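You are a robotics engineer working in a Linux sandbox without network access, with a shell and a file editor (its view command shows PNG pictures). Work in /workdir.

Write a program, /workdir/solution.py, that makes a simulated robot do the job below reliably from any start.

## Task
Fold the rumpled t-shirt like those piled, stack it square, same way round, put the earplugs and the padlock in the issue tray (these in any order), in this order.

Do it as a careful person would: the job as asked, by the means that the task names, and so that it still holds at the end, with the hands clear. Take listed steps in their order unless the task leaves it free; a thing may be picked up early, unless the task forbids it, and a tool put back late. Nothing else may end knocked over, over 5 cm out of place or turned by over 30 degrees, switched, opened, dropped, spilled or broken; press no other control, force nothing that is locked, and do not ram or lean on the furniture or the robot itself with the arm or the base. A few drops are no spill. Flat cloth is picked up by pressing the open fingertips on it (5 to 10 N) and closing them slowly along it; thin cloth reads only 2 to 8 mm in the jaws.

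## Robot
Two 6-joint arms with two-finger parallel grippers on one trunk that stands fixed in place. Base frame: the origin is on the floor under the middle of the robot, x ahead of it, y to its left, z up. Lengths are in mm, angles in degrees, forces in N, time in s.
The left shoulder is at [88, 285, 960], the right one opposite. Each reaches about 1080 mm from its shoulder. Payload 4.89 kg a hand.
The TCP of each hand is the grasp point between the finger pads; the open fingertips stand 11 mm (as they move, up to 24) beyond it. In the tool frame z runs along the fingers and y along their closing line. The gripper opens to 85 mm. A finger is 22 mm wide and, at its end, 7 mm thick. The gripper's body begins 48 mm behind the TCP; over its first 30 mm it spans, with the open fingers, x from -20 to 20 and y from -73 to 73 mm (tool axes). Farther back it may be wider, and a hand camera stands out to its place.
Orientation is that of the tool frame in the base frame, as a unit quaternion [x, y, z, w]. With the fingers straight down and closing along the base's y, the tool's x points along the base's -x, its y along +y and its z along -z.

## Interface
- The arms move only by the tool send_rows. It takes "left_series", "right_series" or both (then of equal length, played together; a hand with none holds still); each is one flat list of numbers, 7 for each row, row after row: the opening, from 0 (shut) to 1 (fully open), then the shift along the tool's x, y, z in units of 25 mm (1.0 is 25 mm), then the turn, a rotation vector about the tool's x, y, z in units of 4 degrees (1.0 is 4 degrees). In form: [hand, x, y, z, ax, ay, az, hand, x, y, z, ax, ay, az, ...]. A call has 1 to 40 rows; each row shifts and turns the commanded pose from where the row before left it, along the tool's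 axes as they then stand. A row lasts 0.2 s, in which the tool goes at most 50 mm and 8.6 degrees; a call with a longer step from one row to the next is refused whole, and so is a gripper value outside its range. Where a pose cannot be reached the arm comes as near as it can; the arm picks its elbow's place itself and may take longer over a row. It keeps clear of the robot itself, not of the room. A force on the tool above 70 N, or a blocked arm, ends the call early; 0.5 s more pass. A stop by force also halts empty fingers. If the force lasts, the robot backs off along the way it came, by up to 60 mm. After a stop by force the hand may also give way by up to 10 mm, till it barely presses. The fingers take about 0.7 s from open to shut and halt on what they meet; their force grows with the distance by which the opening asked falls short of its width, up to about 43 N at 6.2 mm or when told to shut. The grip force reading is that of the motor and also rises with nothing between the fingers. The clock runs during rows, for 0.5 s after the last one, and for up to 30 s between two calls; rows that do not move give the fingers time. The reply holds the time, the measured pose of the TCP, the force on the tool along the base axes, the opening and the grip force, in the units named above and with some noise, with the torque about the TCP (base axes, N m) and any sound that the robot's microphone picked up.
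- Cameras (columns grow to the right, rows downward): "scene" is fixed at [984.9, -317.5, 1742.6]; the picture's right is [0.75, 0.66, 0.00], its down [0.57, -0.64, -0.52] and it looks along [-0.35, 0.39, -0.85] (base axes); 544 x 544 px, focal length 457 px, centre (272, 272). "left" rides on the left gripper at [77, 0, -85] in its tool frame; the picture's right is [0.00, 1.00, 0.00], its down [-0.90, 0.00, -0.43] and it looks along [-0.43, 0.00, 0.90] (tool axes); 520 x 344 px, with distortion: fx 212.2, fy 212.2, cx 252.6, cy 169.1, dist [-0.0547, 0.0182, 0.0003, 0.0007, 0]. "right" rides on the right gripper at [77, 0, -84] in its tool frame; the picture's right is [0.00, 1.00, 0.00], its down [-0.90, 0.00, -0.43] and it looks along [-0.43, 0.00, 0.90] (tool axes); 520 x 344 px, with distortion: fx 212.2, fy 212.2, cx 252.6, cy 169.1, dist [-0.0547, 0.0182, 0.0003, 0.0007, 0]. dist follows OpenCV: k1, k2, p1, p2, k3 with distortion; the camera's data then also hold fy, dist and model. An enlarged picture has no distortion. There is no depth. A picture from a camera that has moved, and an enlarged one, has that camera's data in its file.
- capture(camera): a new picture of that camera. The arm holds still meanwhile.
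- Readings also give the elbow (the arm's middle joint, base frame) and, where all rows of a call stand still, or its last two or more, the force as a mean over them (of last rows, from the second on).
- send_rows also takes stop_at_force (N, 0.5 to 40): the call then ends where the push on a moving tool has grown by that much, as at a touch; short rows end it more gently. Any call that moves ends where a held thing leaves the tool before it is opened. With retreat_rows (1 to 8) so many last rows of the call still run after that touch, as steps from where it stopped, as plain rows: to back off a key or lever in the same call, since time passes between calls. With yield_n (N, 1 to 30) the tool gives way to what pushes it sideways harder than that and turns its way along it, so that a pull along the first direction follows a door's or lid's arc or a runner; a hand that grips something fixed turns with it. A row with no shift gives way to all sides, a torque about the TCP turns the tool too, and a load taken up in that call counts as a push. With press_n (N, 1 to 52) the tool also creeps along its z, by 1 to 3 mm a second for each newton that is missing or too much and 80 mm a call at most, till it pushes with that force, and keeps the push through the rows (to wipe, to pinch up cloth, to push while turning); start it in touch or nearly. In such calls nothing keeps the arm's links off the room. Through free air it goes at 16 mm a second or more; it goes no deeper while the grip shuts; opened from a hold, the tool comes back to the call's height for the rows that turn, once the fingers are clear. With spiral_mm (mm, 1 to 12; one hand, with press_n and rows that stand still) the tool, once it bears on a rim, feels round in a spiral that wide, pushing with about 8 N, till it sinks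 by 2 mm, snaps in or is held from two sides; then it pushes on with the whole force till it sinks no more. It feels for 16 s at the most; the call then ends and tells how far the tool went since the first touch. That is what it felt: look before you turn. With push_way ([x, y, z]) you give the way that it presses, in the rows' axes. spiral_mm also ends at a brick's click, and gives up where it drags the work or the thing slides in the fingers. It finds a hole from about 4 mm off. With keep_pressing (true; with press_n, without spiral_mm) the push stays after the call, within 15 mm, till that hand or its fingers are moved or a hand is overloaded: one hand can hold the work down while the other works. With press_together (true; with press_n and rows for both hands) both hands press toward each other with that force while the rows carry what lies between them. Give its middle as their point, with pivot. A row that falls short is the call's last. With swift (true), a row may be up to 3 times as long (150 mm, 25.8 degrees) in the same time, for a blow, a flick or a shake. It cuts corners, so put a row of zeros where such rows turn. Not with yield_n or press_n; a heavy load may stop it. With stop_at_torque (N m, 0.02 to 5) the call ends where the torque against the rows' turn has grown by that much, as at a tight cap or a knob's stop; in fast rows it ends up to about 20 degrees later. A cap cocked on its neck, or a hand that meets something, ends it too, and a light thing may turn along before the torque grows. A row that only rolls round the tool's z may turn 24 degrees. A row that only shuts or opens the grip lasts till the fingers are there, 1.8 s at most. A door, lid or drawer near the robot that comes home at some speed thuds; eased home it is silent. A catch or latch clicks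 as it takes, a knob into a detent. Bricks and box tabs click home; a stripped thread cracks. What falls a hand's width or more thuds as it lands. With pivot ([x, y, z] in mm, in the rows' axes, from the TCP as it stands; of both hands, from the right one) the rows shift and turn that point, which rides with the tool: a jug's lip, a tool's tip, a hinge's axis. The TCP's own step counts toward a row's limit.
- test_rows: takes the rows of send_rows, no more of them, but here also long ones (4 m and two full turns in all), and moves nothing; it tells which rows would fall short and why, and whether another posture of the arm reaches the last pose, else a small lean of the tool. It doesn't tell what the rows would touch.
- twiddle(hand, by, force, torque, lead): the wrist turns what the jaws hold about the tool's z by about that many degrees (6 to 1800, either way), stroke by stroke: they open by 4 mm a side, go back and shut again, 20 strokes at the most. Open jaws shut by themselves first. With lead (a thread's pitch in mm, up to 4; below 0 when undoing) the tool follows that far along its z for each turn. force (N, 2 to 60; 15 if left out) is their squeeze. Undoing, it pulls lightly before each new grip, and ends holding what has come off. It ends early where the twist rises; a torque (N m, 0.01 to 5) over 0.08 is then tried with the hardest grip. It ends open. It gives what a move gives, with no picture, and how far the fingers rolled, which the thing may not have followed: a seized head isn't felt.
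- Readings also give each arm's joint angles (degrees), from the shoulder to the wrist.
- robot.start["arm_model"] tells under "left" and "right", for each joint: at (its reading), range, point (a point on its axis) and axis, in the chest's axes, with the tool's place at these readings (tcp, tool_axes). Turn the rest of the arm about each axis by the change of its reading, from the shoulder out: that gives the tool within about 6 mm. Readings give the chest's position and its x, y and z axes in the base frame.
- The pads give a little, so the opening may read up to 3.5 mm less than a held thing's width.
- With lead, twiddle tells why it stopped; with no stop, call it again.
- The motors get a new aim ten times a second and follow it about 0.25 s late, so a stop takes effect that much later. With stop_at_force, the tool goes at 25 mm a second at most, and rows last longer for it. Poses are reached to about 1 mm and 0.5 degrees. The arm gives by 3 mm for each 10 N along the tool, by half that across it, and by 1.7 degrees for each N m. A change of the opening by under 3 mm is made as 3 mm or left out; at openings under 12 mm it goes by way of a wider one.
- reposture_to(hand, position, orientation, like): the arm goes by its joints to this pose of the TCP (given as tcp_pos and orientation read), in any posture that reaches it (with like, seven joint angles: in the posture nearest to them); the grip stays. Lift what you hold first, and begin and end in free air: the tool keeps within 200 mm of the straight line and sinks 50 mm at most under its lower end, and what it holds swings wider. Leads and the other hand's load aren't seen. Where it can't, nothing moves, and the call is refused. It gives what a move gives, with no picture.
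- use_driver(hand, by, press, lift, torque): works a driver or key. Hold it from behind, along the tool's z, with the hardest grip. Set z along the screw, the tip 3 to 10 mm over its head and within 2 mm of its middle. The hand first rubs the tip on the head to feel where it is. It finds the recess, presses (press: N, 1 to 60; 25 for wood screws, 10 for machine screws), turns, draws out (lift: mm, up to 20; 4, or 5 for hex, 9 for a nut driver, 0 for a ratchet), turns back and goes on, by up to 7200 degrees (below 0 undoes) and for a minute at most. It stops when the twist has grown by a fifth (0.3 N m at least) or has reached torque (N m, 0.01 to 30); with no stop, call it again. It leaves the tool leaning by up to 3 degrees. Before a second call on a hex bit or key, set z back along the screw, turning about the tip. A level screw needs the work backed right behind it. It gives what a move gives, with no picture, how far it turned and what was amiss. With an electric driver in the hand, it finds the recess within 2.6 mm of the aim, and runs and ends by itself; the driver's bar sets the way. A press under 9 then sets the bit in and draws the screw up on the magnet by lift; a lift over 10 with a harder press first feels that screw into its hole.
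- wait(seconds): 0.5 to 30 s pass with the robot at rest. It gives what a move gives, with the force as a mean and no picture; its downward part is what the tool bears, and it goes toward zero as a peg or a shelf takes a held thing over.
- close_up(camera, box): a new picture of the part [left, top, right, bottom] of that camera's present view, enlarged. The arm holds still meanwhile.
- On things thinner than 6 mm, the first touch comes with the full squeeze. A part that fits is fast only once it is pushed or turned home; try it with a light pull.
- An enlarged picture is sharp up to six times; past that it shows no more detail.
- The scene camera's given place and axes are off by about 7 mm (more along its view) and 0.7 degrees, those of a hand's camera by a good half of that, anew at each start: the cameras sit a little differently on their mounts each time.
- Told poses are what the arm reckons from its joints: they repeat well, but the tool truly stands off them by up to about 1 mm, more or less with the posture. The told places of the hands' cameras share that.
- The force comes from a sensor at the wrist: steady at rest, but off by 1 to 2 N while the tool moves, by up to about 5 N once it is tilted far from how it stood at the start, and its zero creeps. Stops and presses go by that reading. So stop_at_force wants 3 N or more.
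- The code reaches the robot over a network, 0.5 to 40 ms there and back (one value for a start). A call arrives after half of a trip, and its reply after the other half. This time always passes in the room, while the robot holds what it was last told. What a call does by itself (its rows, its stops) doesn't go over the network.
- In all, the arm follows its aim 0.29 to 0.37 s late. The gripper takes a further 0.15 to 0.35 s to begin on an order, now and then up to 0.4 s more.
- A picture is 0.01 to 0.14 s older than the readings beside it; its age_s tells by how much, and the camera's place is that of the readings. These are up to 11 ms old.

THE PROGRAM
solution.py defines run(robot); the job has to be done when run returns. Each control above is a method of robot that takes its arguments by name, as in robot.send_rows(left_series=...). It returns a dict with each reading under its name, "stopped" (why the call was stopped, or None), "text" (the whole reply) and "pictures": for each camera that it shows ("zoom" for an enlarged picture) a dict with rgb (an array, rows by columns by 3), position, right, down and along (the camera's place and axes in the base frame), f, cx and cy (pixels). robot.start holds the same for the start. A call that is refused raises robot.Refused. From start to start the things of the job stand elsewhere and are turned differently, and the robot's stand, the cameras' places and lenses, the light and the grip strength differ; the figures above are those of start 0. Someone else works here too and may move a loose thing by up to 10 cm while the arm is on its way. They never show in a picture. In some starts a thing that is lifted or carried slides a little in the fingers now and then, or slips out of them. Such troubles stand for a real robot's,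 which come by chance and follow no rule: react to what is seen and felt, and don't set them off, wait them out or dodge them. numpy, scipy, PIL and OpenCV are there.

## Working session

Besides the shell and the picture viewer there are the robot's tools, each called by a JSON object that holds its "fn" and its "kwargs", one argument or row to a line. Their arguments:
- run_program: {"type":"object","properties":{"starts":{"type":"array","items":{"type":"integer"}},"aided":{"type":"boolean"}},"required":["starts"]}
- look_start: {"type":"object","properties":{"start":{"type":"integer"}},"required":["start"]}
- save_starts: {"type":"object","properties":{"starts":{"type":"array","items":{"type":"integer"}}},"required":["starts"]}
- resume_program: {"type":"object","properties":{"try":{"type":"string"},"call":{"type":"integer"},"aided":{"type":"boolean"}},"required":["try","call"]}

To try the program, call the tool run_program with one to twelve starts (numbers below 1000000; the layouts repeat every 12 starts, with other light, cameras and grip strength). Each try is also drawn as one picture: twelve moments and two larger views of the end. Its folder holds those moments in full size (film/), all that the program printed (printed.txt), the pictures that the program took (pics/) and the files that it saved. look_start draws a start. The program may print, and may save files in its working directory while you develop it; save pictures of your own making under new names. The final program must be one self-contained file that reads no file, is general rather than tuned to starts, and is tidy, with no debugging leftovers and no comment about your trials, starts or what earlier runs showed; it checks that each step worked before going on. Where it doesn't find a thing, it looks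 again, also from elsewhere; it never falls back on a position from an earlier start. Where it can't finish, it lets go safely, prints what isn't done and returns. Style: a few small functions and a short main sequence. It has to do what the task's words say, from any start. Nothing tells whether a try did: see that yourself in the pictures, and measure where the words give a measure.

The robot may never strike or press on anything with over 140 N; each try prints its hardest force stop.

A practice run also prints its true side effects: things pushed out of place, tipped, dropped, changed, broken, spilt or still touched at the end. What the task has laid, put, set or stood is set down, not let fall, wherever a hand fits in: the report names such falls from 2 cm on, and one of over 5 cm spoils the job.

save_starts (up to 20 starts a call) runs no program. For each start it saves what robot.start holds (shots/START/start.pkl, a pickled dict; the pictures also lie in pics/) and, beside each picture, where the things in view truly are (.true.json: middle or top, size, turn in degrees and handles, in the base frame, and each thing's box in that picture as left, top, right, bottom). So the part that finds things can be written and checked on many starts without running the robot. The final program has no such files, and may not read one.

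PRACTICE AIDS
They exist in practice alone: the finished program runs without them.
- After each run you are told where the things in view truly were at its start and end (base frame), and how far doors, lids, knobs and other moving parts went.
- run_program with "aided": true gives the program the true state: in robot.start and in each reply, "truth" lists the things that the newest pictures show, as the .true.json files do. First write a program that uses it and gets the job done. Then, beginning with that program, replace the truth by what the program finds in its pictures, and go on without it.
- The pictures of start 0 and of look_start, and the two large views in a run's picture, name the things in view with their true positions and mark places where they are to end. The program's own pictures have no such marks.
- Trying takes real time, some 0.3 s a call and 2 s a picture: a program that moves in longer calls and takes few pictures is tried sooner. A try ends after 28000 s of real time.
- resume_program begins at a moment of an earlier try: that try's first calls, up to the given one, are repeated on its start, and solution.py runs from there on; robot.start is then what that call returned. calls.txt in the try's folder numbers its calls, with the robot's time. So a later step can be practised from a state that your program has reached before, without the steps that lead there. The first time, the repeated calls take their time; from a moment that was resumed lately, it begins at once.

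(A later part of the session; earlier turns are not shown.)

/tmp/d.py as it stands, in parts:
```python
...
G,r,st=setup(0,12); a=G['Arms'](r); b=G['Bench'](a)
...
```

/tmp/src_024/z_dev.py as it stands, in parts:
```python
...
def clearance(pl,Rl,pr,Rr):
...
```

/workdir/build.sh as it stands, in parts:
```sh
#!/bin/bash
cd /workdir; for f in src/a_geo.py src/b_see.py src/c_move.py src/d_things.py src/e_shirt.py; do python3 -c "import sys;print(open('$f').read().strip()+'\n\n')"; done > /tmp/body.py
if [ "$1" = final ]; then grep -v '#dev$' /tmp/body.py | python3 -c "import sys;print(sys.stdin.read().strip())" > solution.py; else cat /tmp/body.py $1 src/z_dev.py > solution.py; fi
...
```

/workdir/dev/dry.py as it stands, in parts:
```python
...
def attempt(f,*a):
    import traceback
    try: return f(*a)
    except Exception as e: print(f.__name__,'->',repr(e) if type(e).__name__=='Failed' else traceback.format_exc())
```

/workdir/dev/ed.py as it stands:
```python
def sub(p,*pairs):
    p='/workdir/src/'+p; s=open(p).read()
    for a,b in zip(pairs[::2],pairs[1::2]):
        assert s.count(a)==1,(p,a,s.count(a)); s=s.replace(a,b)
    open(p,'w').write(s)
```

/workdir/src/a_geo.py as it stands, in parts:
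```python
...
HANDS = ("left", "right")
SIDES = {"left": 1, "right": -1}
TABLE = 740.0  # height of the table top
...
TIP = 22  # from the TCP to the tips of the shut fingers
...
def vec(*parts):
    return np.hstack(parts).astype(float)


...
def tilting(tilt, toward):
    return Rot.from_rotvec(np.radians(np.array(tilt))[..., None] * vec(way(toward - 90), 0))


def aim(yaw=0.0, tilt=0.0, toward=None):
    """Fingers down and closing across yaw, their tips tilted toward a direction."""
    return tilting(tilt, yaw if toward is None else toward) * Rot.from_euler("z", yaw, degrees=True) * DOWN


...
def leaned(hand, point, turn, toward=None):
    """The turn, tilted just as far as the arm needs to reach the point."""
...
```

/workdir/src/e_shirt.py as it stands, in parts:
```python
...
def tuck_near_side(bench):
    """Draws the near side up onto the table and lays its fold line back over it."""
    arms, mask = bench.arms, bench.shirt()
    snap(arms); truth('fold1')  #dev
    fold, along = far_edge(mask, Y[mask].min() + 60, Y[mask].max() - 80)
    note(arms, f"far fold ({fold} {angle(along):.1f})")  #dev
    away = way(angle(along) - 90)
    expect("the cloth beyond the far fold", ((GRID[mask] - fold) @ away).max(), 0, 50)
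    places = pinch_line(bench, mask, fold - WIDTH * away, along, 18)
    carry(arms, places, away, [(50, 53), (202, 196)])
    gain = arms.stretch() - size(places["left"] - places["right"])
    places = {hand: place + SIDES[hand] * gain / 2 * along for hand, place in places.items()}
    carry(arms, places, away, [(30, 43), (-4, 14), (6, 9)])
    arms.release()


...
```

```bash
cd /workdir && python3 - <<'E'
import sys; sys.path.insert(0,'dev')
from ed import sub
sub('e_shirt.py','@ away).max(), 0, 50)','@ away).max(), -5, 50)')
s=open('/tmp/d.py').read()
s=s.replace("attempt(G['stack'],b); attempt(G['return_pile'],b)","attempt(G['fetch_pile'],b); attempt(G['stack'],b); attempt(G['check_stack'],b); attempt(G['return_pile'],b)")
open('/tmp/d.py','w').write(s)
E
./build.sh && python3 /tmp/d.py | cut -c1-200 | grep -v "^ *\(laid\|spread\|fold\|hang\)" | tail -60
cat > /tmp/c2.py <<'E'
import sys; sys.path.insert(0,'/workdir/dev')
exec(open('/workdir/src/a_geo.py').read()); from clr import clearance
def pose(h,place,z,R):
    R=leaned(h,vec(place,z+TIP),R); return vec(place,z)-R.apply([0,0,TIP]),R
for far,y0,y1,duck in (('left',75,355,90),('right',45,-355,-90)):
  for x0 in (730,780,836,850):
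    out=[]
    for y in np.linspace(y0,y1,5):
        P={}
        for h in HANDS:
            x=x0+(106 if h==far else -106); yaw=-20*SIDES[h]
            R=leaned(h,vec(x,y0,TABLE+42+TIP),aim(yaw,15 if h==far else 35),yaw)
            if h!=far and y!=y0: R=tilting(20,duck)*R
            P[h]=pose(h,vec(x,y),TABLE+(12 if y==y0 else 75),R)
        c=clearance(*P['left'],*P['right']); out.append((round(c[0]),c[1],[round(np.degrees(np.arccos(-P[h][1].apply([0,0,1])[2]))) for h in HANDS]))
    print(far,x0,out)
E
python3 /tmp/c2.py
```

```text
927 solution.py
clear_table -> Failed('the right hand holds nothing')
=([ 665., -253.]), yaw=-70.5, length=68.4, width=49.5)
#53 t=48.1 w=3 earplugs (centre=([ 665., -253.]), yaw=-70.5, length=68.4, width=49.5) seen (centre=([ 665., -253.]), yaw=-70.5, length=68.4, width=49.5)
#56 t=51.4 w=3 gripped | l [690, 330, 1255] F[0, 0, 0] w85.0 g20 | r [665, -253, 767] F[0, 0, 0] w3 g20
#56 t=51.4 w=3 FAILED move_item: the right hand holds nothing | l [690, 330, 1255] F[0, 0, 0] w85.0 g20 | r [665, -253, 767] F[0, 0, 0] w3 g20
#65 t=65.0 w=3 earplugs (centre=([ 665., -253.]), yaw=-70.5, length=68.4, width=49.5) seen (centre=([ 665., -253.]), yaw=-70.5, length=68.4, width=49.5)
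#67 t=65.9 w=3 earplugs (centre=([ 665., -253.]), yaw=-70.5, length=68.4, width=49.5) seen (centre=([ 665., -253.]), yaw=-70.5, length=68.4, width=49.5)
#70 t=69.2 w=3 gripped | l [690, 330, 1255] F[0, 0, 0] w85.0 g20 | r [665, -253, 767] F[0, 0, 0] w3 g20
#70 t=69.2 w=3 FAILED move_item: the right hand holds nothing | l [690, 330, 1255] F[0, 0, 0] w85.0 g20 | r [665, -253, 767] F[0, 0, 0] w3 g20
#77 t=79.5 w=4 heap (centre=([859., 155.]), yaw=88.3, length=0, width=0)
#79 t=85.3 w=4 touch | l [935, 348, 748] F[0, 0, 0] w46.75000000000001 g20 | r [690, -200, 1255] F[0, 0, 0] w85.0 g20
#80 t=86.0 w=4 shut | l [935, 348, 748] F[0, 0, 0] w3 g20 | r [690, -200, 1255] F[0, 0, 0] w85.0 g20
#82 t=91.2 w=4 corner ([736. 270.] local [111. 126.])
    lifted own [[758, 264, 743], [861, 79, 755], [821, 199, 741], [827, 369, 741]] neck [894, 227, 742] open 0.26 top 804.0
#84 t=94.8 w=4 touch | l [985, 401, 1000] F[0, 0, 0] w3 g20 | r [752, 253, 748] F[0, 0, 0] w38.25 g20
#85 t=95.5 w=4 shut | l [985, 401, 1000] F[0, 0, 0] w3 g20 | r [752, 253, 748] F[0, 0, 0] w3 g20
#88 t=104.4 w=4 taut | l [838, 353, 1340] F[0, 0, 0] w3 g20 | r [925, -244, 1340] F[0, 0, 0] w3 g20
#90 t=112.7 w=4 laid | l [557, 429, 725] F[0, 0, 0] w3 g20 | r [557, -145, 725] F[0, 0, 0] w3 g20
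#95 t=117.8 w=4 pile (centre=([ 979., -362.]), yaw=9.8, length=360.2, width=290.4)
#99 t=119.1 w=4 seam ([963. -13.] 94.0) tip 1042.0 armpit 956.0 corner 970.0
#99 t=119.1 w=4 line ([802. 380.] [ 858. -179.] 562)
#102 t=126.6 w=4 touch | l [804, 356, 748] F[0, 0, 0] w42.5 g20 | r [855, -155, 748] F[0, 0, 0] w42.5 g20
#103 t=127.3 w=4 shut | l [804, 356, 748] F[0, 0, 0] w3 g20 | r [855, -155, 748] F[0, 0, 0] w3 g20
#105 t=134.9 w=4 taut | l [552, 459, 1200] F[0, 0, 0] w3 g20 | r [552, -123, 1200] F[0, 0, 0] w3 g20
#107 t=140.6 w=4 laid2 | l [912, 415, 776] F[0, 0, 0] w3 g20 | r [912, -167, 776] F[0, 0, 0] w3 g20
#113 t=145.3 w=4 far fold ([945.  91.] 90.0)
#113 t=145.3 w=4 line ([674. 395.] [ 674. -246.] 641)
#116 t=152.6 w=4 touch | l [674, 371, 748] F[0, 0, 0] w42.5 g20 | r [674, -222, 748] F[0, 0, 0] w42.5 g20
#117 t=153.9 w=4 shut | l [692, 371, 748] F[0, 0, 0] w3 g20 | r [692, -222, 748] F[0, 0, 0] w3 g20
#118 t=157.4 w=4 carried | l [876, 371, 962] F[0, 0, 0] w3 g20 | r [876, -222, 962] F[0, 0, 0] w3 g20
#119 t=160.1 w=4 taut | l [876, 415, 962] F[0, 0, 0] w3 g20 | r [876, -266, 962] F[0, 0, 0] w3 g20
#120 t=163.6 w=4 carried | l [680, 415, 775] F[0, 0, 0] w3 g20 | r [680, -266, 775] F[0, 0, 0] w3 g20
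#126 t=168.3 w=5 strip (centre=([807.,  75.]), yaw=89.3, length=(643.7), width=(266.0))
#129 t=177.2 w=5 touch | l [904, 32, 748] F[0, 0, 0] w42.5 g20 | r [692, 28, 748] F[0, 0, 0] w42.5 g20
#130 t=178.5 w=5 shut | l [904, 50, 748] F[0, 0, 0] w3 g20 | r [692, 46, 748] F[0, 0, 0] w3 g20
#131 t=182.4 w=5 carried | l [907, 312, 870] F[0, 0, 0] w3 g20 | r [695, 302, 864] F[0, 0, 0] w3 g20
#133 t=186.5 w=5 carried | l [904, -8, 783] F[0, 0, 0] w3 g20 | r [691, -18, 777] F[0, 0, 0] w3 g20
    packet own [[758, 264, 743], [861, 79, 755], [821, 199, 741], [827, 369, 741]] neck [894, 227, 742] open 0.26 top 804.0 corners [[944, 380, 748], [797, 382, 749], [842, -127, 754], [895, -108, 762
#140 t=191.4 w=5 packet (centre=([808., 206.]), yaw=89.3, length=(373.8), width=(266.0))
#144 t=201.0 w=5 squeezed | l [924, -209, 773] F[0, 0, 0] w25.5 g20 | r [979, -525, 774] F[0, 0, 0] w25.5 g20
#145 t=208.3 w=5 turned | l [644, -205, 773] F[0, 0, 0] w25.5 g20 | r [964, -225, 776] F[0, 0, 0] w25.5 g20
#149 t=213.3 w=5 pile (centre=([ 994., -371.]), yaw=7.8, length=357.9, width=291.2)
#149 t=213.3 w=5 goal (centre=([ 804., -187.]), yaw=89.3, length=360.2, width=290.4)
#152 t=222.0 w=5 touch | l [692, 43, 748] F[0, 0, 0] w42.5 g20 | r [904, 34, 748] F[0, 0, 0] w42.5 g20
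#153 t=222.7 w=5 shut | l [692, 43, 748] F[0, 0, 0] w3 g20 | r [904, 34, 748] F[0, 0, 0] w3 g20
#155 t=235.1 w=5 slid | l [804, -280, 818] F[0, 0, 0] w3 g20 | r [839, -500, 824] F[0, 0, 0] w3 g20
#160 t=240.8 w=5 pile (centre=([ 977., -359.]), yaw=7.8, length=341.2, width=277.9)
    stacked own [[758, 264, 743], [861, 79, 755], [821, 199, 741], [827, 369, 741]] neck [894, 227, 742] open 0.26 top 804.0 corners [[944, 380, 748], [797, 382, 749], [842, -127, 754], [895, -108, 76
#164 t=241.7 w=6 pile (centre=([ 977., -359.]), yaw=7.8, length=341.2, width=277.9)
    back own [[758, 264, 743], [861, 79, 755], [821, 199, 741], [827, 369, 741]] neck [894, 227, 742] open 0.26 top 804.0
    home own [[758, 264, 743], [861, 79, 755], [821, 199, 741], [827, 369, 741]] neck [894, 227, 742] open 0.26 top 804.0 corners [[944, 380, 748], [797, 382, 749], [842, -127, 754], [895, -108, 762]]

left 730 [(72, 'w2/hand', [15, 35]), (94, 'w2/body', [15, 45]), (89, 'w2/hand', [15, 45]), (82, 'w2/hand', [15, 45]), (76, 'w2/hand', [15, 45])]
left 780 [(70, 'w2/hand', [15, 35]), (94, 'w2/body', [15, 45]), (89, 'w2/hand', [15, 45]), (82, 'w2/hand', [15, 45]), (77, 'w2/hand', [15, 45])]
left 836 [(69, 'w2/hand', [15, 35]), (93, 'w2/body', [15, 45]), (88, 'w2/hand', [15, 45]), (82, 'w2/hand', [15, 45]), (77, 'w2/hand', [15, 45])]
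left 850 [(69, 'w2/hand', [15, 35]), (93, 'w2/body', [15, 45]), (88, 'w2/hand', [15, 45]), (82, 'w2/hand', [15, 45]), (77, 'w2/hand', [15, 45])]
right 730 [(88, 'hand/w2', [35, 15]), (102, 'body/w2', [45, 15]), (94, 'body/w2', [45, 15]), (85, 'hand/w2', [45, 15]), (76, 'hand/w2', [45, 15])]
right 780 [(85, 'hand/w2', [35, 15]), (101, 'body/w2', [45, 15]), (93, 'body/w2', [45, 15]), (85, 'hand/w2', [45, 15]), (77, 'hand/w2', [45, 15])]
right 836 [(53, 'hand/w2', [35, 26]), (59, 'body/w2', [45, 26]), (50, 'body/w2', [45, 26]), (43, 'body/w2', [45, 26]), (39, 'body/w2', [45, 26])]
right 850 [(39, 'body/w2', [35, 30]), (47, 'body/w2', [45, 30]), (36, 'body/w2', [45, 30]), (28, 'body/w2', [45, 30]), (22, 'body/w2', [45, 30])]
```

```bash
cd /workdir; ls; wc -l src/*; cat build.sh; cat src/e_shirt.py
```

```text
__pycache__
build.sh
dev
pics
runs
shots
solution.py
src
start0
   97 src/a_geo.py
  153 src/b_see.py
  173 src/c_move.py
  211 src/d_things.py
  226 src/e_shirt.py
   63 src/z_dev.py
  923 total
#!/bin/bash
cd /workdir; for f in src/a_geo.py src/b_see.py src/c_move.py src/d_things.py src/e_shirt.py; do python3 -c "import sys;print(open('$f').read().strip()+'\n\n')"; done > /tmp/body.py
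if [ "$1" = final ]; then grep -v '#dev$' /tmp/body.py | python3 -c "import sys;print(sys.stdin.read().strip())" > solution.py; else cat /tmp/body.py $1 src/z_dev.py > solution.py; fi
python3 -m py_compile solution.py && wc -l solution.py
# ---------------------------------------------------------------- the shirt

CLOTH = TABLE + 4  # height of fingertips that rest on the cloth
COLLAR = 415  # y of the collar while the shirt is folded
WIDTH = 271  # between the two long folds


def clear_table(bench):
    """Makes room for the spread shirt."""
    park_items(bench)
    if bench.tray.corners()[:, 1].min() < bench.hem + 660:
        slide_tray(bench, bench.tray._replace(centre=vec(bench.tray.centre[0], bench.hem + 755), yaw=0))
    too_far = bench.pile.corners()[:, 1].max() - max(bench.end + 235, bench.hem - 260)
    if too_far > 18:
        drag_pile(bench, bench.pile.centre - vec(0, too_far))


def pick_up(bench):
    """Takes the heap by a shoulder, then by the hem's corner on that side, and lets it hang between the hands."""
    arms = bench.arms
    heap = long_axis(bench.shirt(TABLE + 22, 330, -200))
    note(arms, f"heap {heap}")  #dev
    arms.pinch({"left": (heap.at(195, -70), heap.yaw, 0)}, 0.55, above=38)
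    arms.go(35, left=[Pose(vec(heap.at(196, -84), TABLE + 147)), Pose(vec(heap.at(249, -119), TABLE + 260), aim(heap.yaw))])
    arms.check_hold(["left"])
    corner = heap.at(113, 126)
    yaw = heading("right", corner)
    arms.go(right=Pose(vec(corner + vec(20, -20), TABLE + 160), aim(yaw)))
    cloth = coloured(mosaic([arms.capture("right")], TABLE + 3), "orange")
    points = GRID[ndimage.binary_opening(cloth, iterations=2) & (np.linalg.norm(GRID - corner, axis=2) < 120)]
    if not len(points):
        raise Failed("the hem's corner cannot be seen")
    corner = points[np.argmax(points @ way(heap.yaw + 50))]
    note(arms, f"corner ({corner} local {heap.local(corner)})"); truth('lifted')  #dev
    arms.pinch({"right": (heap._replace(centre=corner).at(-12, -21), yaw, 0)}, 0.45)
    arms.shift(35, right=vec(0, 0, 100))
    line = Box(heap.at(-100, -25), heap.yaw + 10, 0, 0)
    arms.go(40, 6, **{hand: Pose(vec(line.at(258 * side), TABLE + 600), aim(line.yaw - 90, 45)) for hand, side in SIDES.items()})
    return arms.stretch()


def spread(bench):
    """Lays the shirt face up, collar to the left, its near side hanging over the table's edge."""
    arms, span = bench.arms, pick_up(bench)
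    snap(arms); truth('hang')  #dev
    path = [(1000, 590, 60, 0), (1045, 505, 60, 0), (min(940, bench.front + 320), 420, 50, 0),
            (bench.front - 20, 105, 30, 0), (bench.front - 65, 70, 25, 0), (bench.front - 65, -15, 25, 15)]
    arms.go(32, 5, **{hand: [Pose(vec(x, y - slack * SIDES[hand], TABLE + z), aim(0, tilt)) for x, z, tilt, slack in path]
                      for hand, y in zip(HANDS, (bench.hem + span, bench.hem))})
    note(arms, "laid")  #dev
    arms.check_hold()
    arms.release(rise=140)


def unroll_shoulders(bench):
    """Where the shoulders lie rolled under, draws the shirt toward its hem, which rolls them out."""
    for enough in (645, 645, 600):
        mask = bench.shirt(right=-230)
        snap(bench.arms); truth('laid')  #dev
        seam, along = far_edge(mask, Y[mask].min() + 60, Y[mask].max() - 290)
        hem, top = ends(mask, seam + 190 * way(angle(along) + 90), along)
        note(bench.arms, f"length ({size(top - hem):.0f} {hem} {top})")  #dev
        if size(top - hem) > enough:
            return
        room, pull = Y[mask].min() - bench.pile.corners()[:, 1].max() - 15, 2 * (675 - size(top - hem))
        back = vec(0, min(pull - room, 130) if room < 70 else 0)
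        if back.any():
            bench.arms.drag({"left": top - 45 * along, "right": hem + 130 * along + vec(60, 0)}, back, TABLE + 15, 5)
        bench.arms.drag({"left": top + back - 190 * along, "right": hem + back + 75 * along + vec(60, 0)},
                        vec(0, -min(pull, room + back[1])), TABLE + 5, 5)
    raise Failed("the shoulders stay rolled under")


def pinch_line(bench, mask, point, direction, slide=0):
    """Pinches the cloth at both ends of a line that runs to the left; returns the two places."""
    low, high = ends(mask, point, direction)
    places = {"left": high - 24 * direction, "right": low + 24 * direction}
    note(bench.arms, f"line ({high} {low} {size(high - low):.0f})")  #dev
    bench.arms.pinch({hand: (place, angle(direction), 0) for hand, place in places.items()}, slide=slide * way(angle(direction) - 90))
    return places


def tuck_far_side(bench):
    """Hangs the shirt from its far fold line and lays it again, so that the far side ends underneath."""
    arms, mask = bench.arms, bench.shirt(left=280, right=-230)
    snap(arms); truth('spread')  #dev
    hem, top = Y[mask].min(), Y[mask].max()
    hem_corner, armpit = (X[mask & (Y > y) & (Y < y + 50)].max() for y in (hem + 30, top - 330))
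    low, high = vec(hem_corner - 114, hem + 30), vec(armpit - 153, top - 30)
    seam, along = far_edge(mask, Y[mask].min() + 60, Y[mask].max() - 290)  #dev
    note(arms, f"seam ({seam} {angle(along):.1f}) tip {X[mask].max()} armpit {armpit} corner {hem_corner}")  #dev
    places = pinch_line(bench, mask, low, way(angle(high - low)))
    ys = {"left": COLLAR, "right": COLLAR + 20 - size(places["left"] - places["right"])}
    arms.go(35, 6, **{hand: [Pose(arms.at(hand) + vec(0, 0, 60)), Pose(vec(bench.front - 70, y, TABLE + 460), aim(90))] for hand, y in ys.items()})
    ys["right"] = ys["left"] - arms.stretch()
    snap(arms); truth('hang2')  #dev
    path = [(-70, 260), (30, 110), (200, 60), (290, 36)]
    arms.go(30, 3, **{hand: [Pose(vec(bench.front + x, y, TABLE + z)) for x, z in path] for hand, y in ys.items()})
    note(arms, "laid2")  #dev
    arms.check_hold()
    arms.release()


def carry(arms, places, direction, path, turns={}):
    """Moves both holds along a path of (mm along the direction, height)."""
    arms.go(25, 3, True, **{hand: [Pose(vec(places[hand] + mm * direction, CLOTH + height), turns.get(hand)) for mm, height in path] for hand in HANDS})
    note(arms, "carried")  #dev
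    arms.check_hold()


def tuck_near_side(bench):
    """Draws the near side up onto the table and lays its fold line back over it."""
    arms, mask = bench.arms, bench.shirt()
    snap(arms); truth('fold1')  #dev
    fold, along = far_edge(mask, Y[mask].min() + 60, Y[mask].max() - 80)
    note(arms, f"far fold ({fold} {angle(along):.1f})")  #dev
    away = way(angle(along) - 90)
    expect("the cloth beyond the far fold", ((GRID[mask] - fold) @ away).max(), -5, 50)
    places = pinch_line(bench, mask, fold - WIDTH * away, along, 18)
    carry(arms, places, away, [(50, 53), (202, 196)])
    gain = arms.stretch() - size(places["left"] - places["right"])
    places = {hand: place + SIDES[hand] * gain / 2 * along for hand, place in places.items()}
    carry(arms, places, away, [(30, 43), (-4, 14), (6, 9)])
    arms.release()


def pinch_across(arms, cloth, along, far_hand, slide=0, least=2.8):
    """Pinches all layers inside both sides of the folded cloth, so far along from its middle; returns the two places."""
    places = {hand: cloth.at(along, (cloth.width / 2 - 30) * (-1 if hand == far_hand else 1)) for hand in HANDS}
    arms.pinch({hand: (places[hand], cloth.yaw - 90 - 20 * SIDES[hand], 15 if hand == far_hand else 35) for hand in HANDS},
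               slide=slide * way(cloth.yaw), above=42, again=1, least=least)
    return places


def tuck_lower_half(bench):
    """Lifts the strip at its cross fold and lays it back over the lower half."""
    arms, mask = bench.arms, bench.shirt(TABLE + 8)
    snap(arms); truth('fold2')  #dev
    strip = bench.folded = strip_of(mask)
    note(arms, f"strip {strip}")  #dev
    expect("the width with both sides folded in", strip.width, 235, 320)
    expect("the shirt's length", strip.length, 590, 730)
    places = pinch_across(arms, strip, strip.length / 2 - 366, "left", 18)
    turns = {"right": tilting(20, strip.yaw) * arms.pose["right"].turn}
    carry(arms, places, way(strip.yaw), [(50, 53), (105, 105), (280, 105)], turns)
    snap(arms); truth('hang3')  #dev
    carry(arms, places, way(strip.yaw), [(63, 105), (10, 45), (-40, 18)])
    arms.release()


def fetch_pile(bench):
    """Brings the pile up to the fold of the shirt, turned the same way."""
    mask = bench.shirt(TABLE + 12, 330, -100)
    snap(bench.arms, 'left', (60, 0, 400, 300)); snap(bench.arms); truth('packet')  #dev
    packet = bench.folded = spanning(mask, bench.folded)
    note(bench.arms, f"packet {packet}")  #dev
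    expect("the folded shirt's length", packet.length, 325, 420)
    drag_pile(bench, vec(bench.front + 295, Y[mask].min() - 100 - bench.pile.width / 2))
    truth('staged', 'pile', 'pile0')  #dev
    goal = bench.pile._replace(centre=packet.at(-packet.length / 2 - 26 - bench.pile.length / 2), yaw=packet.yaw)
    turn_pile(bench, goal._replace(centre=goal.at(0, -2), yaw=goal.yaw - 3))  # it turns a little farther than the hands
    seen = bench.see_pile(packet.local(GRID)[..., 0] < -packet.length / 2 - 5)
    truth('turned', 'pile', 'pile0'); note(bench.arms, f"goal {goal}")  #dev
    if size(seen.centre - goal.centre) < 18 and abs(seen.yaw - goal.yaw) < 6:
        bench.pile = goal  # the hands place it more exactly than the camera sees it


def stack(bench):
    """Draws the folded shirt onto the pile, fold first."""
    arms, packet, pile = bench.arms, bench.folded, bench.pile
    places = pinch_across(arms, packet, 18 - packet.length / 2, "right", least=variant(1.7, 2.8))
    half = size(places["left"] - places["right"]) / 2 + 2
    start = packet._replace(centre=(places["left"] + places["right"]) / 2)
    path = [(start, -10, 58), (pile, pile.length / 2 - 60, 72), (pile, 65 - pile.length / 2, 72), (pile, 13 - pile.length / 2, 59)]
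    turns = {"left": tilting(20, -90) * arms.pose["left"].turn}
    arms.go(18, 3, True, **{hand: [Pose(vec(box.at(along, side * half), CLOTH + height), turns.get(hand)) for box, along, height in path]
                            for hand, side in SIDES.items()})
    note(arms, "slid")  #dev
    arms.check_hold()
    arms.release()
    bench.pile_edge = TABLE + 50


def check_stack(bench):
    """Makes sure that the shirt covers the pile and no more."""
    pile, seen = bench.pile, bench.see_pile()
    bench.pile = pile
    snap(bench.arms, 'right', (90, 0, 430, 344)); truth('stacked', 'shirt', 'pile', 'pile0')  #dev
    expect("the stack's length", seen.length, pile.length - 25, pile.length + 50)
    expect("the stack's width", seen.width, pile.width - 25, pile.width + 50)


def return_pile(bench):
    """Turns the pile back as near its place as both hands reach and pushes it the rest of the way."""
    home = bench.pile_home._replace(centre=np.maximum(bench.pile_home.centre, (bench.front + 290, -np.inf)))
    if abs(bench.pile.yaw - home.yaw) > 20:
        turn_pile(bench, home._replace(centre=np.minimum(home.at(0, max(0, -250 - home.centre[1])), (965, np.inf))))
    push_pile(bench, home.centre)
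    snap(bench.arms, 'right', (90, 0, 430, 344)); truth('home', 'shirt', 'pile', 'pile0')  #dev


def clear_hands(bench):
    bench.arms.look()


# ---------------------------------------------------------------- the job

def run(robot):
    try:
        bench = Bench(Arms(robot))
    except Failed as trouble:
        print(f"Nothing is done: {trouble}")
        return
    note(bench.arms, f"bench ({bench.front} {bench.end} {bench.hem}) {bench.pile}")  #dev
    parts = {"folding and stacking the shirt": (clear_table, spread, unroll_shoulders, tuck_far_side, tuck_near_side,
                                                tuck_lower_half, park_items, fetch_pile, stack, check_stack),
             "putting the pile back": (return_pile,),
             "putting the earplugs and the padlock in the tray": (fill_tray,),
             "taking the hands clear": (clear_hands,)}
    for part, steps in parts.items():
        try:
            for step in steps:
                note(bench.arms, f"== ({step.__name__})")  #dev
                tried(2, step, bench)
        except (Failed, robot.Refused) as trouble:
            print(f"Not done: {part}: {trouble}")
```

```bash
cd /workdir; cat src/d_things.py; cat src/z_dev.py
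```

```text
# ---------------------------------------------------------------- the rigid things

ITEMS = {"earplugs": "yellow", "padlock": "red"}
PILE_HEIGHT = 39
SIDE_GRIP = 28  # from the pile's middle toward its lower end


def tried(times, step, bench, *arguments):
    """Does the step again where it fails, letting go in between."""
    for left in reversed(range(times)):
        try:
            return step(bench, *arguments)
        except Failed as trouble:
            note(bench.arms, f"FAILED {step.__name__}: {trouble}")  #dev
            let_go(bench)
            if not left:
                raise


def let_go(bench):
    """Sets what the hands hold down on the table, opens them and lifts them clear."""
    arms = bench.arms
    holding = [hand for hand in HANDS if not arms.pose[hand].opening and arms.width(hand) > 1]
    places = {hand: vec(max(arms.at(hand)[0], bench.front + 200), arms.at(hand)[1]) for hand in holding}
    if holding:
        with suppress(Failed):
            arms.go(30, **{hand: [Pose(vec(place, z)) for z in (max(arms.at(hand)[2], TABLE + 90), TABLE + 90)]
                           for hand, place in places.items()})
            for hand in holding:
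                arms.lower(hand, TABLE + 30)
    arms.go(**{hand: Pose(opening=min(1, max(arms.pose[hand].opening, arms.width(hand) / 85 + 0.2, 0.4))) for hand in HANDS})
    arms.go(25, **{hand: Pose(vec(arms.at(hand)[:2], max(arms.at(hand)[2], TABLE + 120))) for hand in HANDS})


class Bench:
    """The table, where the pile and the tray belong, and where the work is done."""

    def __init__(self, arms):
        self.arms = arms
        self.pile = self.pile_home = arms.search(find_pile, "the pile")
        self.front, self.end = find_table(arms.look(), arms.robot.start["pictures"]["scene"], self.pile)
        self.tray = self.tray_home = arms.search(find_tray, "the tray", 470)
        self.hem = float(np.clip(self.end + 520, -190, -160))  # y at which the shirt's hem is first laid
        self.folded = None  # outline of the shirt once both sides are folded in
        self.pile_edge = TABLE + 24  # height at which the pile shows its outline
        self.top = (X > self.front - 10) & (X < 1300) & (Y > self.end - 130) & (Y < self.end + TABLE_LENGTH + 30)

    def see_tray(self):
        self.tray = self.arms.search(find_tray, "the tray", np.clip(self.tray.centre[1], 10, 560))
        return self.tray

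    def item(self, name):
        return self.arms.search(lambda pictures: find_item(pictures, ITEMS[name], self.top), "the " + name)

    def see_pile(self, region=True):
        y = min(self.pile.centre[1], -60)
        self.pile = self.arms.search(lambda pictures: find_pile(pictures, self.pile, region & self.top, self.pile_edge),
                                     "the pile", 380, y)
        note(self.arms, f"pile {self.pile}")  #dev
        return self.pile

    def shirt(self, z=TABLE + 4, left=380, right=-160):
        """The mask of the cloth on the table that is not the pile."""
        along, across = np.moveaxis(abs(self.pile.local(GRID)), 2, 0)
        free = self.top & (X > self.front + 4) & ((along > self.pile.length / 2 + 20) | (across > self.pile.width / 2 + 14))
        return self.arms.search(lambda pictures: next(iter(blobs(coloured(mosaic(pictures, z), "orange") & free, 30000)), None),
                                "the shirt", left, right)


def slide_tray(bench, goal, near=18):
    """Takes the tray by its left wall and slides it to the goal."""
    arms = bench.arms
    for _ in range(3):
        tray = bench.see_tray()
        note(arms, f"tray {tray} goal {goal}")  #dev
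        if size(tray.centre - goal.centre) < near and abs(tray.yaw - goal.yaw) < near / 2:
            return tray
        wall = min(tray.width, bench.tray_home.width) / 2 - 5
        arms.go(left=[Pose(vec(tray.at(0, wall), TABLE + 150), aim(tray.yaw), 0.45), Pose(vec(tray.at(0, wall), TABLE + 68))])
        if not arms.lower("left", TABLE + 37):
            arms.go(left=Pose(opening=0))
            note(arms, "tray gripped")  #dev
            arms.go(28, 3, left=Pose(vec(goal.at(0, wall), TABLE + 38), aim(goal.yaw)))
            bench.tray = goal
        arms.release(["left"], 0.35)
    raise Failed("the tray does not go to its place")


def move_item(bench, name, goal, yaw, floor=TABLE):
    """Carries the item low over the table and sets it down with its length along yaw."""
    arms, item = bench.arms, bench.item(name)
    for height in (190, 130, 130, 130):
        turn = 60 + wrap(item.yaw - 60)
        arms.go(right=Pose(vec(item.centre, TABLE + height), aim(turn), 0.75))
        seen = find_item([arms.capture("right")], ITEMS[name], bench.top)
        note(arms, f"{name} {item} seen {seen}")  #dev
        settled = seen is not None and height < 190 and size(seen.centre - item.centre) < 8 and abs(wrap(seen.yaw - item.yaw)) < 15
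        item = seen or bench.item(name)
        if settled:
            break
    turn += wrap(item.yaw - turn)
    arms.go(right=[Pose(vec(item.centre, TABLE + 100), aim(turn), 0.75), Pose(vec(item.centre, TABLE + 50))])
    if arms.lower("right", TABLE + 27, 6):
        raise Failed(f"the fingers met something at the {name}")
    arms.go(right=Pose(opening=0))
    note(arms, "gripped")  #dev
    arms.check_hold(["right"], 15)
    arms.go(36, 2, right=[Pose(vec(item.centre, TABLE + 72)), Pose(vec(goal, TABLE + 72), aim(yaw))])
    arms.check_hold(["right"], 15)
    arms.lower("right", floor + 26)
    note(arms, "set down")  #dev
    arms.release(["right"], arms.width("right") / 85 + 0.18)


def park_items(bench):
    """Sets the items by the front edge at the right, clear of the shirt and of the pile's ways."""
    names = sorted(ITEMS, key=lambda name: bench.item(name).centre[1])
    for name, y in zip(names, (0, 74)):
        item, goal = bench.item(name), vec(bench.front + 38, max(bench.end + 44, -555) + y)
        if size(item.centre - goal) > 22 or abs(wrap(item.yaw, 90)) > 20:
            tried(4, move_item, bench, name, goal, 0)


def drag_pile(bench, goal):
    """Presses on the pile and drags it, without turning it, until its middle is at the goal."""
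    arms = bench.arms
    for _ in range(3):
        pile = bench.see_pile()
        shift = goal - pile.centre
        if size(shift) < 18:
            return
        arms.drag({"right": pile.at(min(-30, 930 - pile.centre[0]))}, shift, TABLE + PILE_HEIGHT, 10)
        bench.pile = pile._replace(centre=goal)
    raise Failed("the pile does not follow")


def turn_pile(bench, goal):
    """Holds the pile between the hands by its long sides and slides it to the goal, a Box."""
    arms, pile, half = bench.arms, bench.pile, bench.pile_home.width / 2

    def beside(box, hand, across, z=33):
        ducking = 22 * max(0, way(box.yaw)[1]) ** 2 * (hand == "left")  # keeps the left wrist from under the right arm
        point = vec(box.at(-SIDE_GRIP, SIDES[hand] * across), TABLE + z)
        turn = leaned(hand, point, tilting(ducking, -90) * aim(box.yaw - 90))
        overhang = max(0, SIDES[hand] * way(box.yaw + 90) @ turn.apply([0, 0, 1])[:2])  # a hand that leans over the pile rides higher
        return Pose(point + vec(0, 0, 28 * overhang), turn, 0.3)

    arms.go(**{hand: [beside(pile, hand, half + 45, z) for z in (150, 90)] for hand in HANDS})
    if arms.go(5, stop_at_force=5, **{hand: beside(pile, hand, half + 45) for hand in HANDS}):
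        raise Failed("the fingers met something beside the pile")
    arms.go(20, **{hand: beside(pile, hand, half + 15) for hand in HANDS})
    arms.play({hand: [arms.pose[hand]] * 8 for hand in HANDS}, press_n=6, press_together=True)
    note(arms, "squeezed")  #dev
    held = size(arms.at("left") - arms.at("right")) / 2
    if abs(held - half - 5) > 20:
        raise Failed("the pile is not between the hands")
    start = (arms.at("left") + arms.at("right"))[:2] / 2 + SIDE_GRIP * way(pile.yaw)
    path = [Box(start + (share, share ** 3) * (goal.centre - start), pile.yaw + share * (goal.yaw - pile.yaw), 0, 0)
            for share in (1 - np.cos(np.linspace(0, np.pi, 35)[1:])) / 2]
    rows = resampled({hand: [arms.pose[hand]] + [beside(box, hand, held) for box in path] for hand in HANDS}, 49)
    arms.play({hand: rows[hand][1:] for hand in HANDS}, press_n=6, press_together=True)
    note(arms, "turned")  #dev
    bench.pile = pile._replace(centre=goal.centre, yaw=goal.yaw)
    arms.go(30, **{hand: [beside(goal, hand, held + 25, z) for z in (33, 120)] for hand in HANDS})


def push_pile(bench, goal):
    """Pushes the pile by the middle of its sides, first across and then along, until its middle is at the goal."""
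    arms = bench.arms
    for _ in range(6):
        pile = bench.see_pile()
        along, across = pile.local(goal)
        truth('back', 'shirt', 'pile', 'pile0')  #dev
        sideways = abs(across) > 20
        if not sideways and along < 25:
            return
        toward = pile.yaw + (90 * np.sign(across) if sideways else 0)
        seen, depth, distance = (pile.width, bench.pile_home.width, abs(across)) if sideways else (pile.length, bench.pile_home.length, along)
        start = pile.centre - (seen / 2 + 34) * way(toward)
        stroke = (distance + 23 + (seen - depth) / 2) * way(toward)
        turn = leaned("right", vec(start + stroke, TABLE + 20), leaned("right", vec(start, TABLE + 20), aim(toward, 6)))
        arms.go(right=[Pose(vec(start, TABLE + z), turn, 0.7) for z in (150, 85)])
        arms.lower("right", TABLE + 10)
        note(arms, "push touch")  #dev
        if arms.tip("right")[2] < TABLE + 34:
            arms.shift(right=vec(0, 0, 4))
            arms.shift(14, right=vec(stroke, 0))
            note(arms, "pushed")  #dev
            arms.shift(right=vec(-15 * way(toward), 0))
            bench.pile = pile._replace(centre=pile.centre + distance * way(toward))
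    raise Failed("the pile does not go back to its place")


def fill_tray(bench):
    """Brings the tray within the right hand's reach, sets both items in it and takes it back."""
    arms = bench.arms
    near = vec(bench.front + 120, max(10, bench.pile.corners()[:, 1].max() + 105))
    try:
        slide_tray(bench, bench.tray_home._replace(centre=near, yaw=0), 35)
        for name, along in zip(ITEMS, (45, -45)):
            for _ in range(4):
                tray = bench.see_tray()
                if (abs(tray.local(bench.item(name).centre)) < (tray.length / 2 - 15, tray.width / 2 - 15)).all():
                    break
                tried(4, move_item, bench, name, tray.at(along), tray.yaw + 90, TABLE + 4)
            else:
                raise Failed(f"the {name} did not stay in the tray")
    finally:
        slide_tray(bench, bench.tray_home)


import time, traceback
T0=time.time(); THINGS={}; CALLS=[0]
np.set_printoptions(precision=0,suppress=True,linewidth=200)
def log(*a):
    with open('log.txt','a') as f: print(*a,file=f)
def note_reply(rep,options={}):
    CALLS[0]+=1
    for t in rep.get('truth') or []:
        if 'centre' not in t: continue
        n=t['name']; THINGS['shirt' if 'rumpled' in n or 'own_corners' in t else ('pile' if t['centre'][2]>760 else 'pile0') if 'folded' in n else 'tray' if 'tray' in n else n]=t
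    if rep.get('stopped') and 'as was asked' not in rep['stopped']: log('  stopped:',rep['stopped'][:160])
    extra=[l[:220] for l in rep.get('text','').split('\n') if l and not l.startswith(('left_','right_','chest','time','stopped','stops so far','truth')) and 'joints allow' not in l]
    if options is not None and extra and 'pictures' in rep and not rep['pictures'] and len(extra)<6: log('  text:',extra)
def note(arms,tag):
    L=arms.reply; i=lambda v:np.round(v).astype(int).tolist()
    import re
    tag=re.sub(r'(\d\.\d)\d+',r'\1',tag.replace('array','').replace('np.float64','').replace('Box',''))
    log(f"#{CALLS[0]} t={L['time']} w={time.time()-T0:.0f} {tag}",*([] if '(' in tag else [f"| {h[0]} {i(L[h+'_tcp_pos'])} F{i(L[h+'_contact_force'])} w{L[h+'_gripper_width']} g{L[h+'_gripper_force']}" for h in HANDS]))
def truth(tag,*names):
    i=lambda v:np.round(v).astype(int).tolist()
    for n in names or ('shirt',):
        t=THINGS.get(n)
        if t is None: continue
        if n=='shirt': log('   ',tag,'own',i(t['own_corners']),'neck',i(t['neck']),'open',t['lies_open'],'top',t['top_z'],*(['corners',i(t['corners'])] if tag in ('packet','stacked','home','end') else []))
        else: log('   ',tag,n,i(t['centre']),t['yaw'])
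def snap(arms,camera='scene',box=None):
    note_reply(arms.robot.close_up(camera=camera,box=[float(b) for b in box]) if box else arms.robot.capture(camera=camera),None)
CENT={0:(859,139),1:(867,0),2:(821,0),3:(771,103),4:(777,-17),5:(726,194),6:(846,115),7:(792,136),8:(728,80),9:(886,98),10:(855,205),11:(774,-9)}
LAYOUT=[0]
def variant(*options,by=1): return options[(LAYOUT[0]//by)%len(options)]
def skeleton(hand,p,R):
    s=1 if hand=='left' else -1; root=np.array([60,420*s,960.]); f=R.apply([0,0,1]); c=np.asarray(p,float)-242*f; w=c-root
    sw=np.arctan2(w[1],w[0])+s*np.arcsin(134/np.hypot(w[0],w[1])); n=np.array([-np.sin(sw),np.cos(sw),0]); u=np.array([np.cos(sw),np.sin(sw),0])
    l=np.cross(f,n); l/=np.linalg.norm(l); w2=c-100*l; w1=w2+s*127*n
    a,b=(w1-root)@u,(w1-root)[2]; d=min(np.hypot(a,b),816.9)
    t=np.arctan2(b,a)+np.arccos((425**2+d*d-392**2)/(2*425*d)); e=root+425*(np.cos(t)*u+[0,0,np.sin(t)])
    T=lambda *v:p+R.apply(v)
    return {'upper':(root-s*138*n,e-s*138*n,60),'elbow':(e-s*138*n,e+s*10*n,60),'fore':(e-s*7*n,w1,42),'w1':(w1+s*10*n,w2,42),'w2':(w2-50*l,c,42),'hand':(c-45*f,T(0,0,-100),42),
            'body':(T(0,-35,-70),T(0,35,-70),30),'fing':(T(0,0,-50),T(0,0,10),18),'cam':(T(40,0,-110),T(77,0,-90),22)},np.hypot(a,b)
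def clearance(pl,Rl,pr,Rr):
    A,_=skeleton('left',pl,Rl); B,_=skeleton('right',pr,Rr); t=np.linspace(0,1,25)[:,None]
    best=(1e9,'')
    for i,(a,b,r) in A.items():
        P=a+t*(b-a)
        for j,(c,d,q) in B.items():
            v=d-c; k=np.clip((P-c)@v/(v@v),0,1)[:,None]; m=np.linalg.norm(P-c-k*v,axis=1).min()-r-q
            if m<best[0]: best=(m,i+'/'+j)
    return best
_play=Arms.play
def play(self,paths,**o):
    n=max(map(len,paths.values())); P={h:paths.get(h) or [self.pose[h]]*n for h in HANDS}
    c=min((clearance(l.point,l.turn,r.point,r.turn)+(tuple(np.round(l.point)),tuple(np.round(r.point))) for l,r in list(zip(P['left'],P['right']))[::-2]))
    if c[0]<35: log(f'  CLOSE {c[0]:.0f} {c[1]}',np.array(c[2]),np.array(c[3]))
    return _play(self,paths,**o)
Arms.play=play
_run=run
def run(robot):
    note_reply(robot.start,None)
    if 'shirt' in THINGS: LAYOUT[0]=min(CENT,key=lambda k:np.hypot(*(np.array(CENT[k])-THINGS['shirt']['centre'][:2])))
    log('layout',LAYOUT[0])
    try: _run(robot)
    except Exception: log(traceback.format_exc()); print('error')
    truth('end',*THINGS)
```

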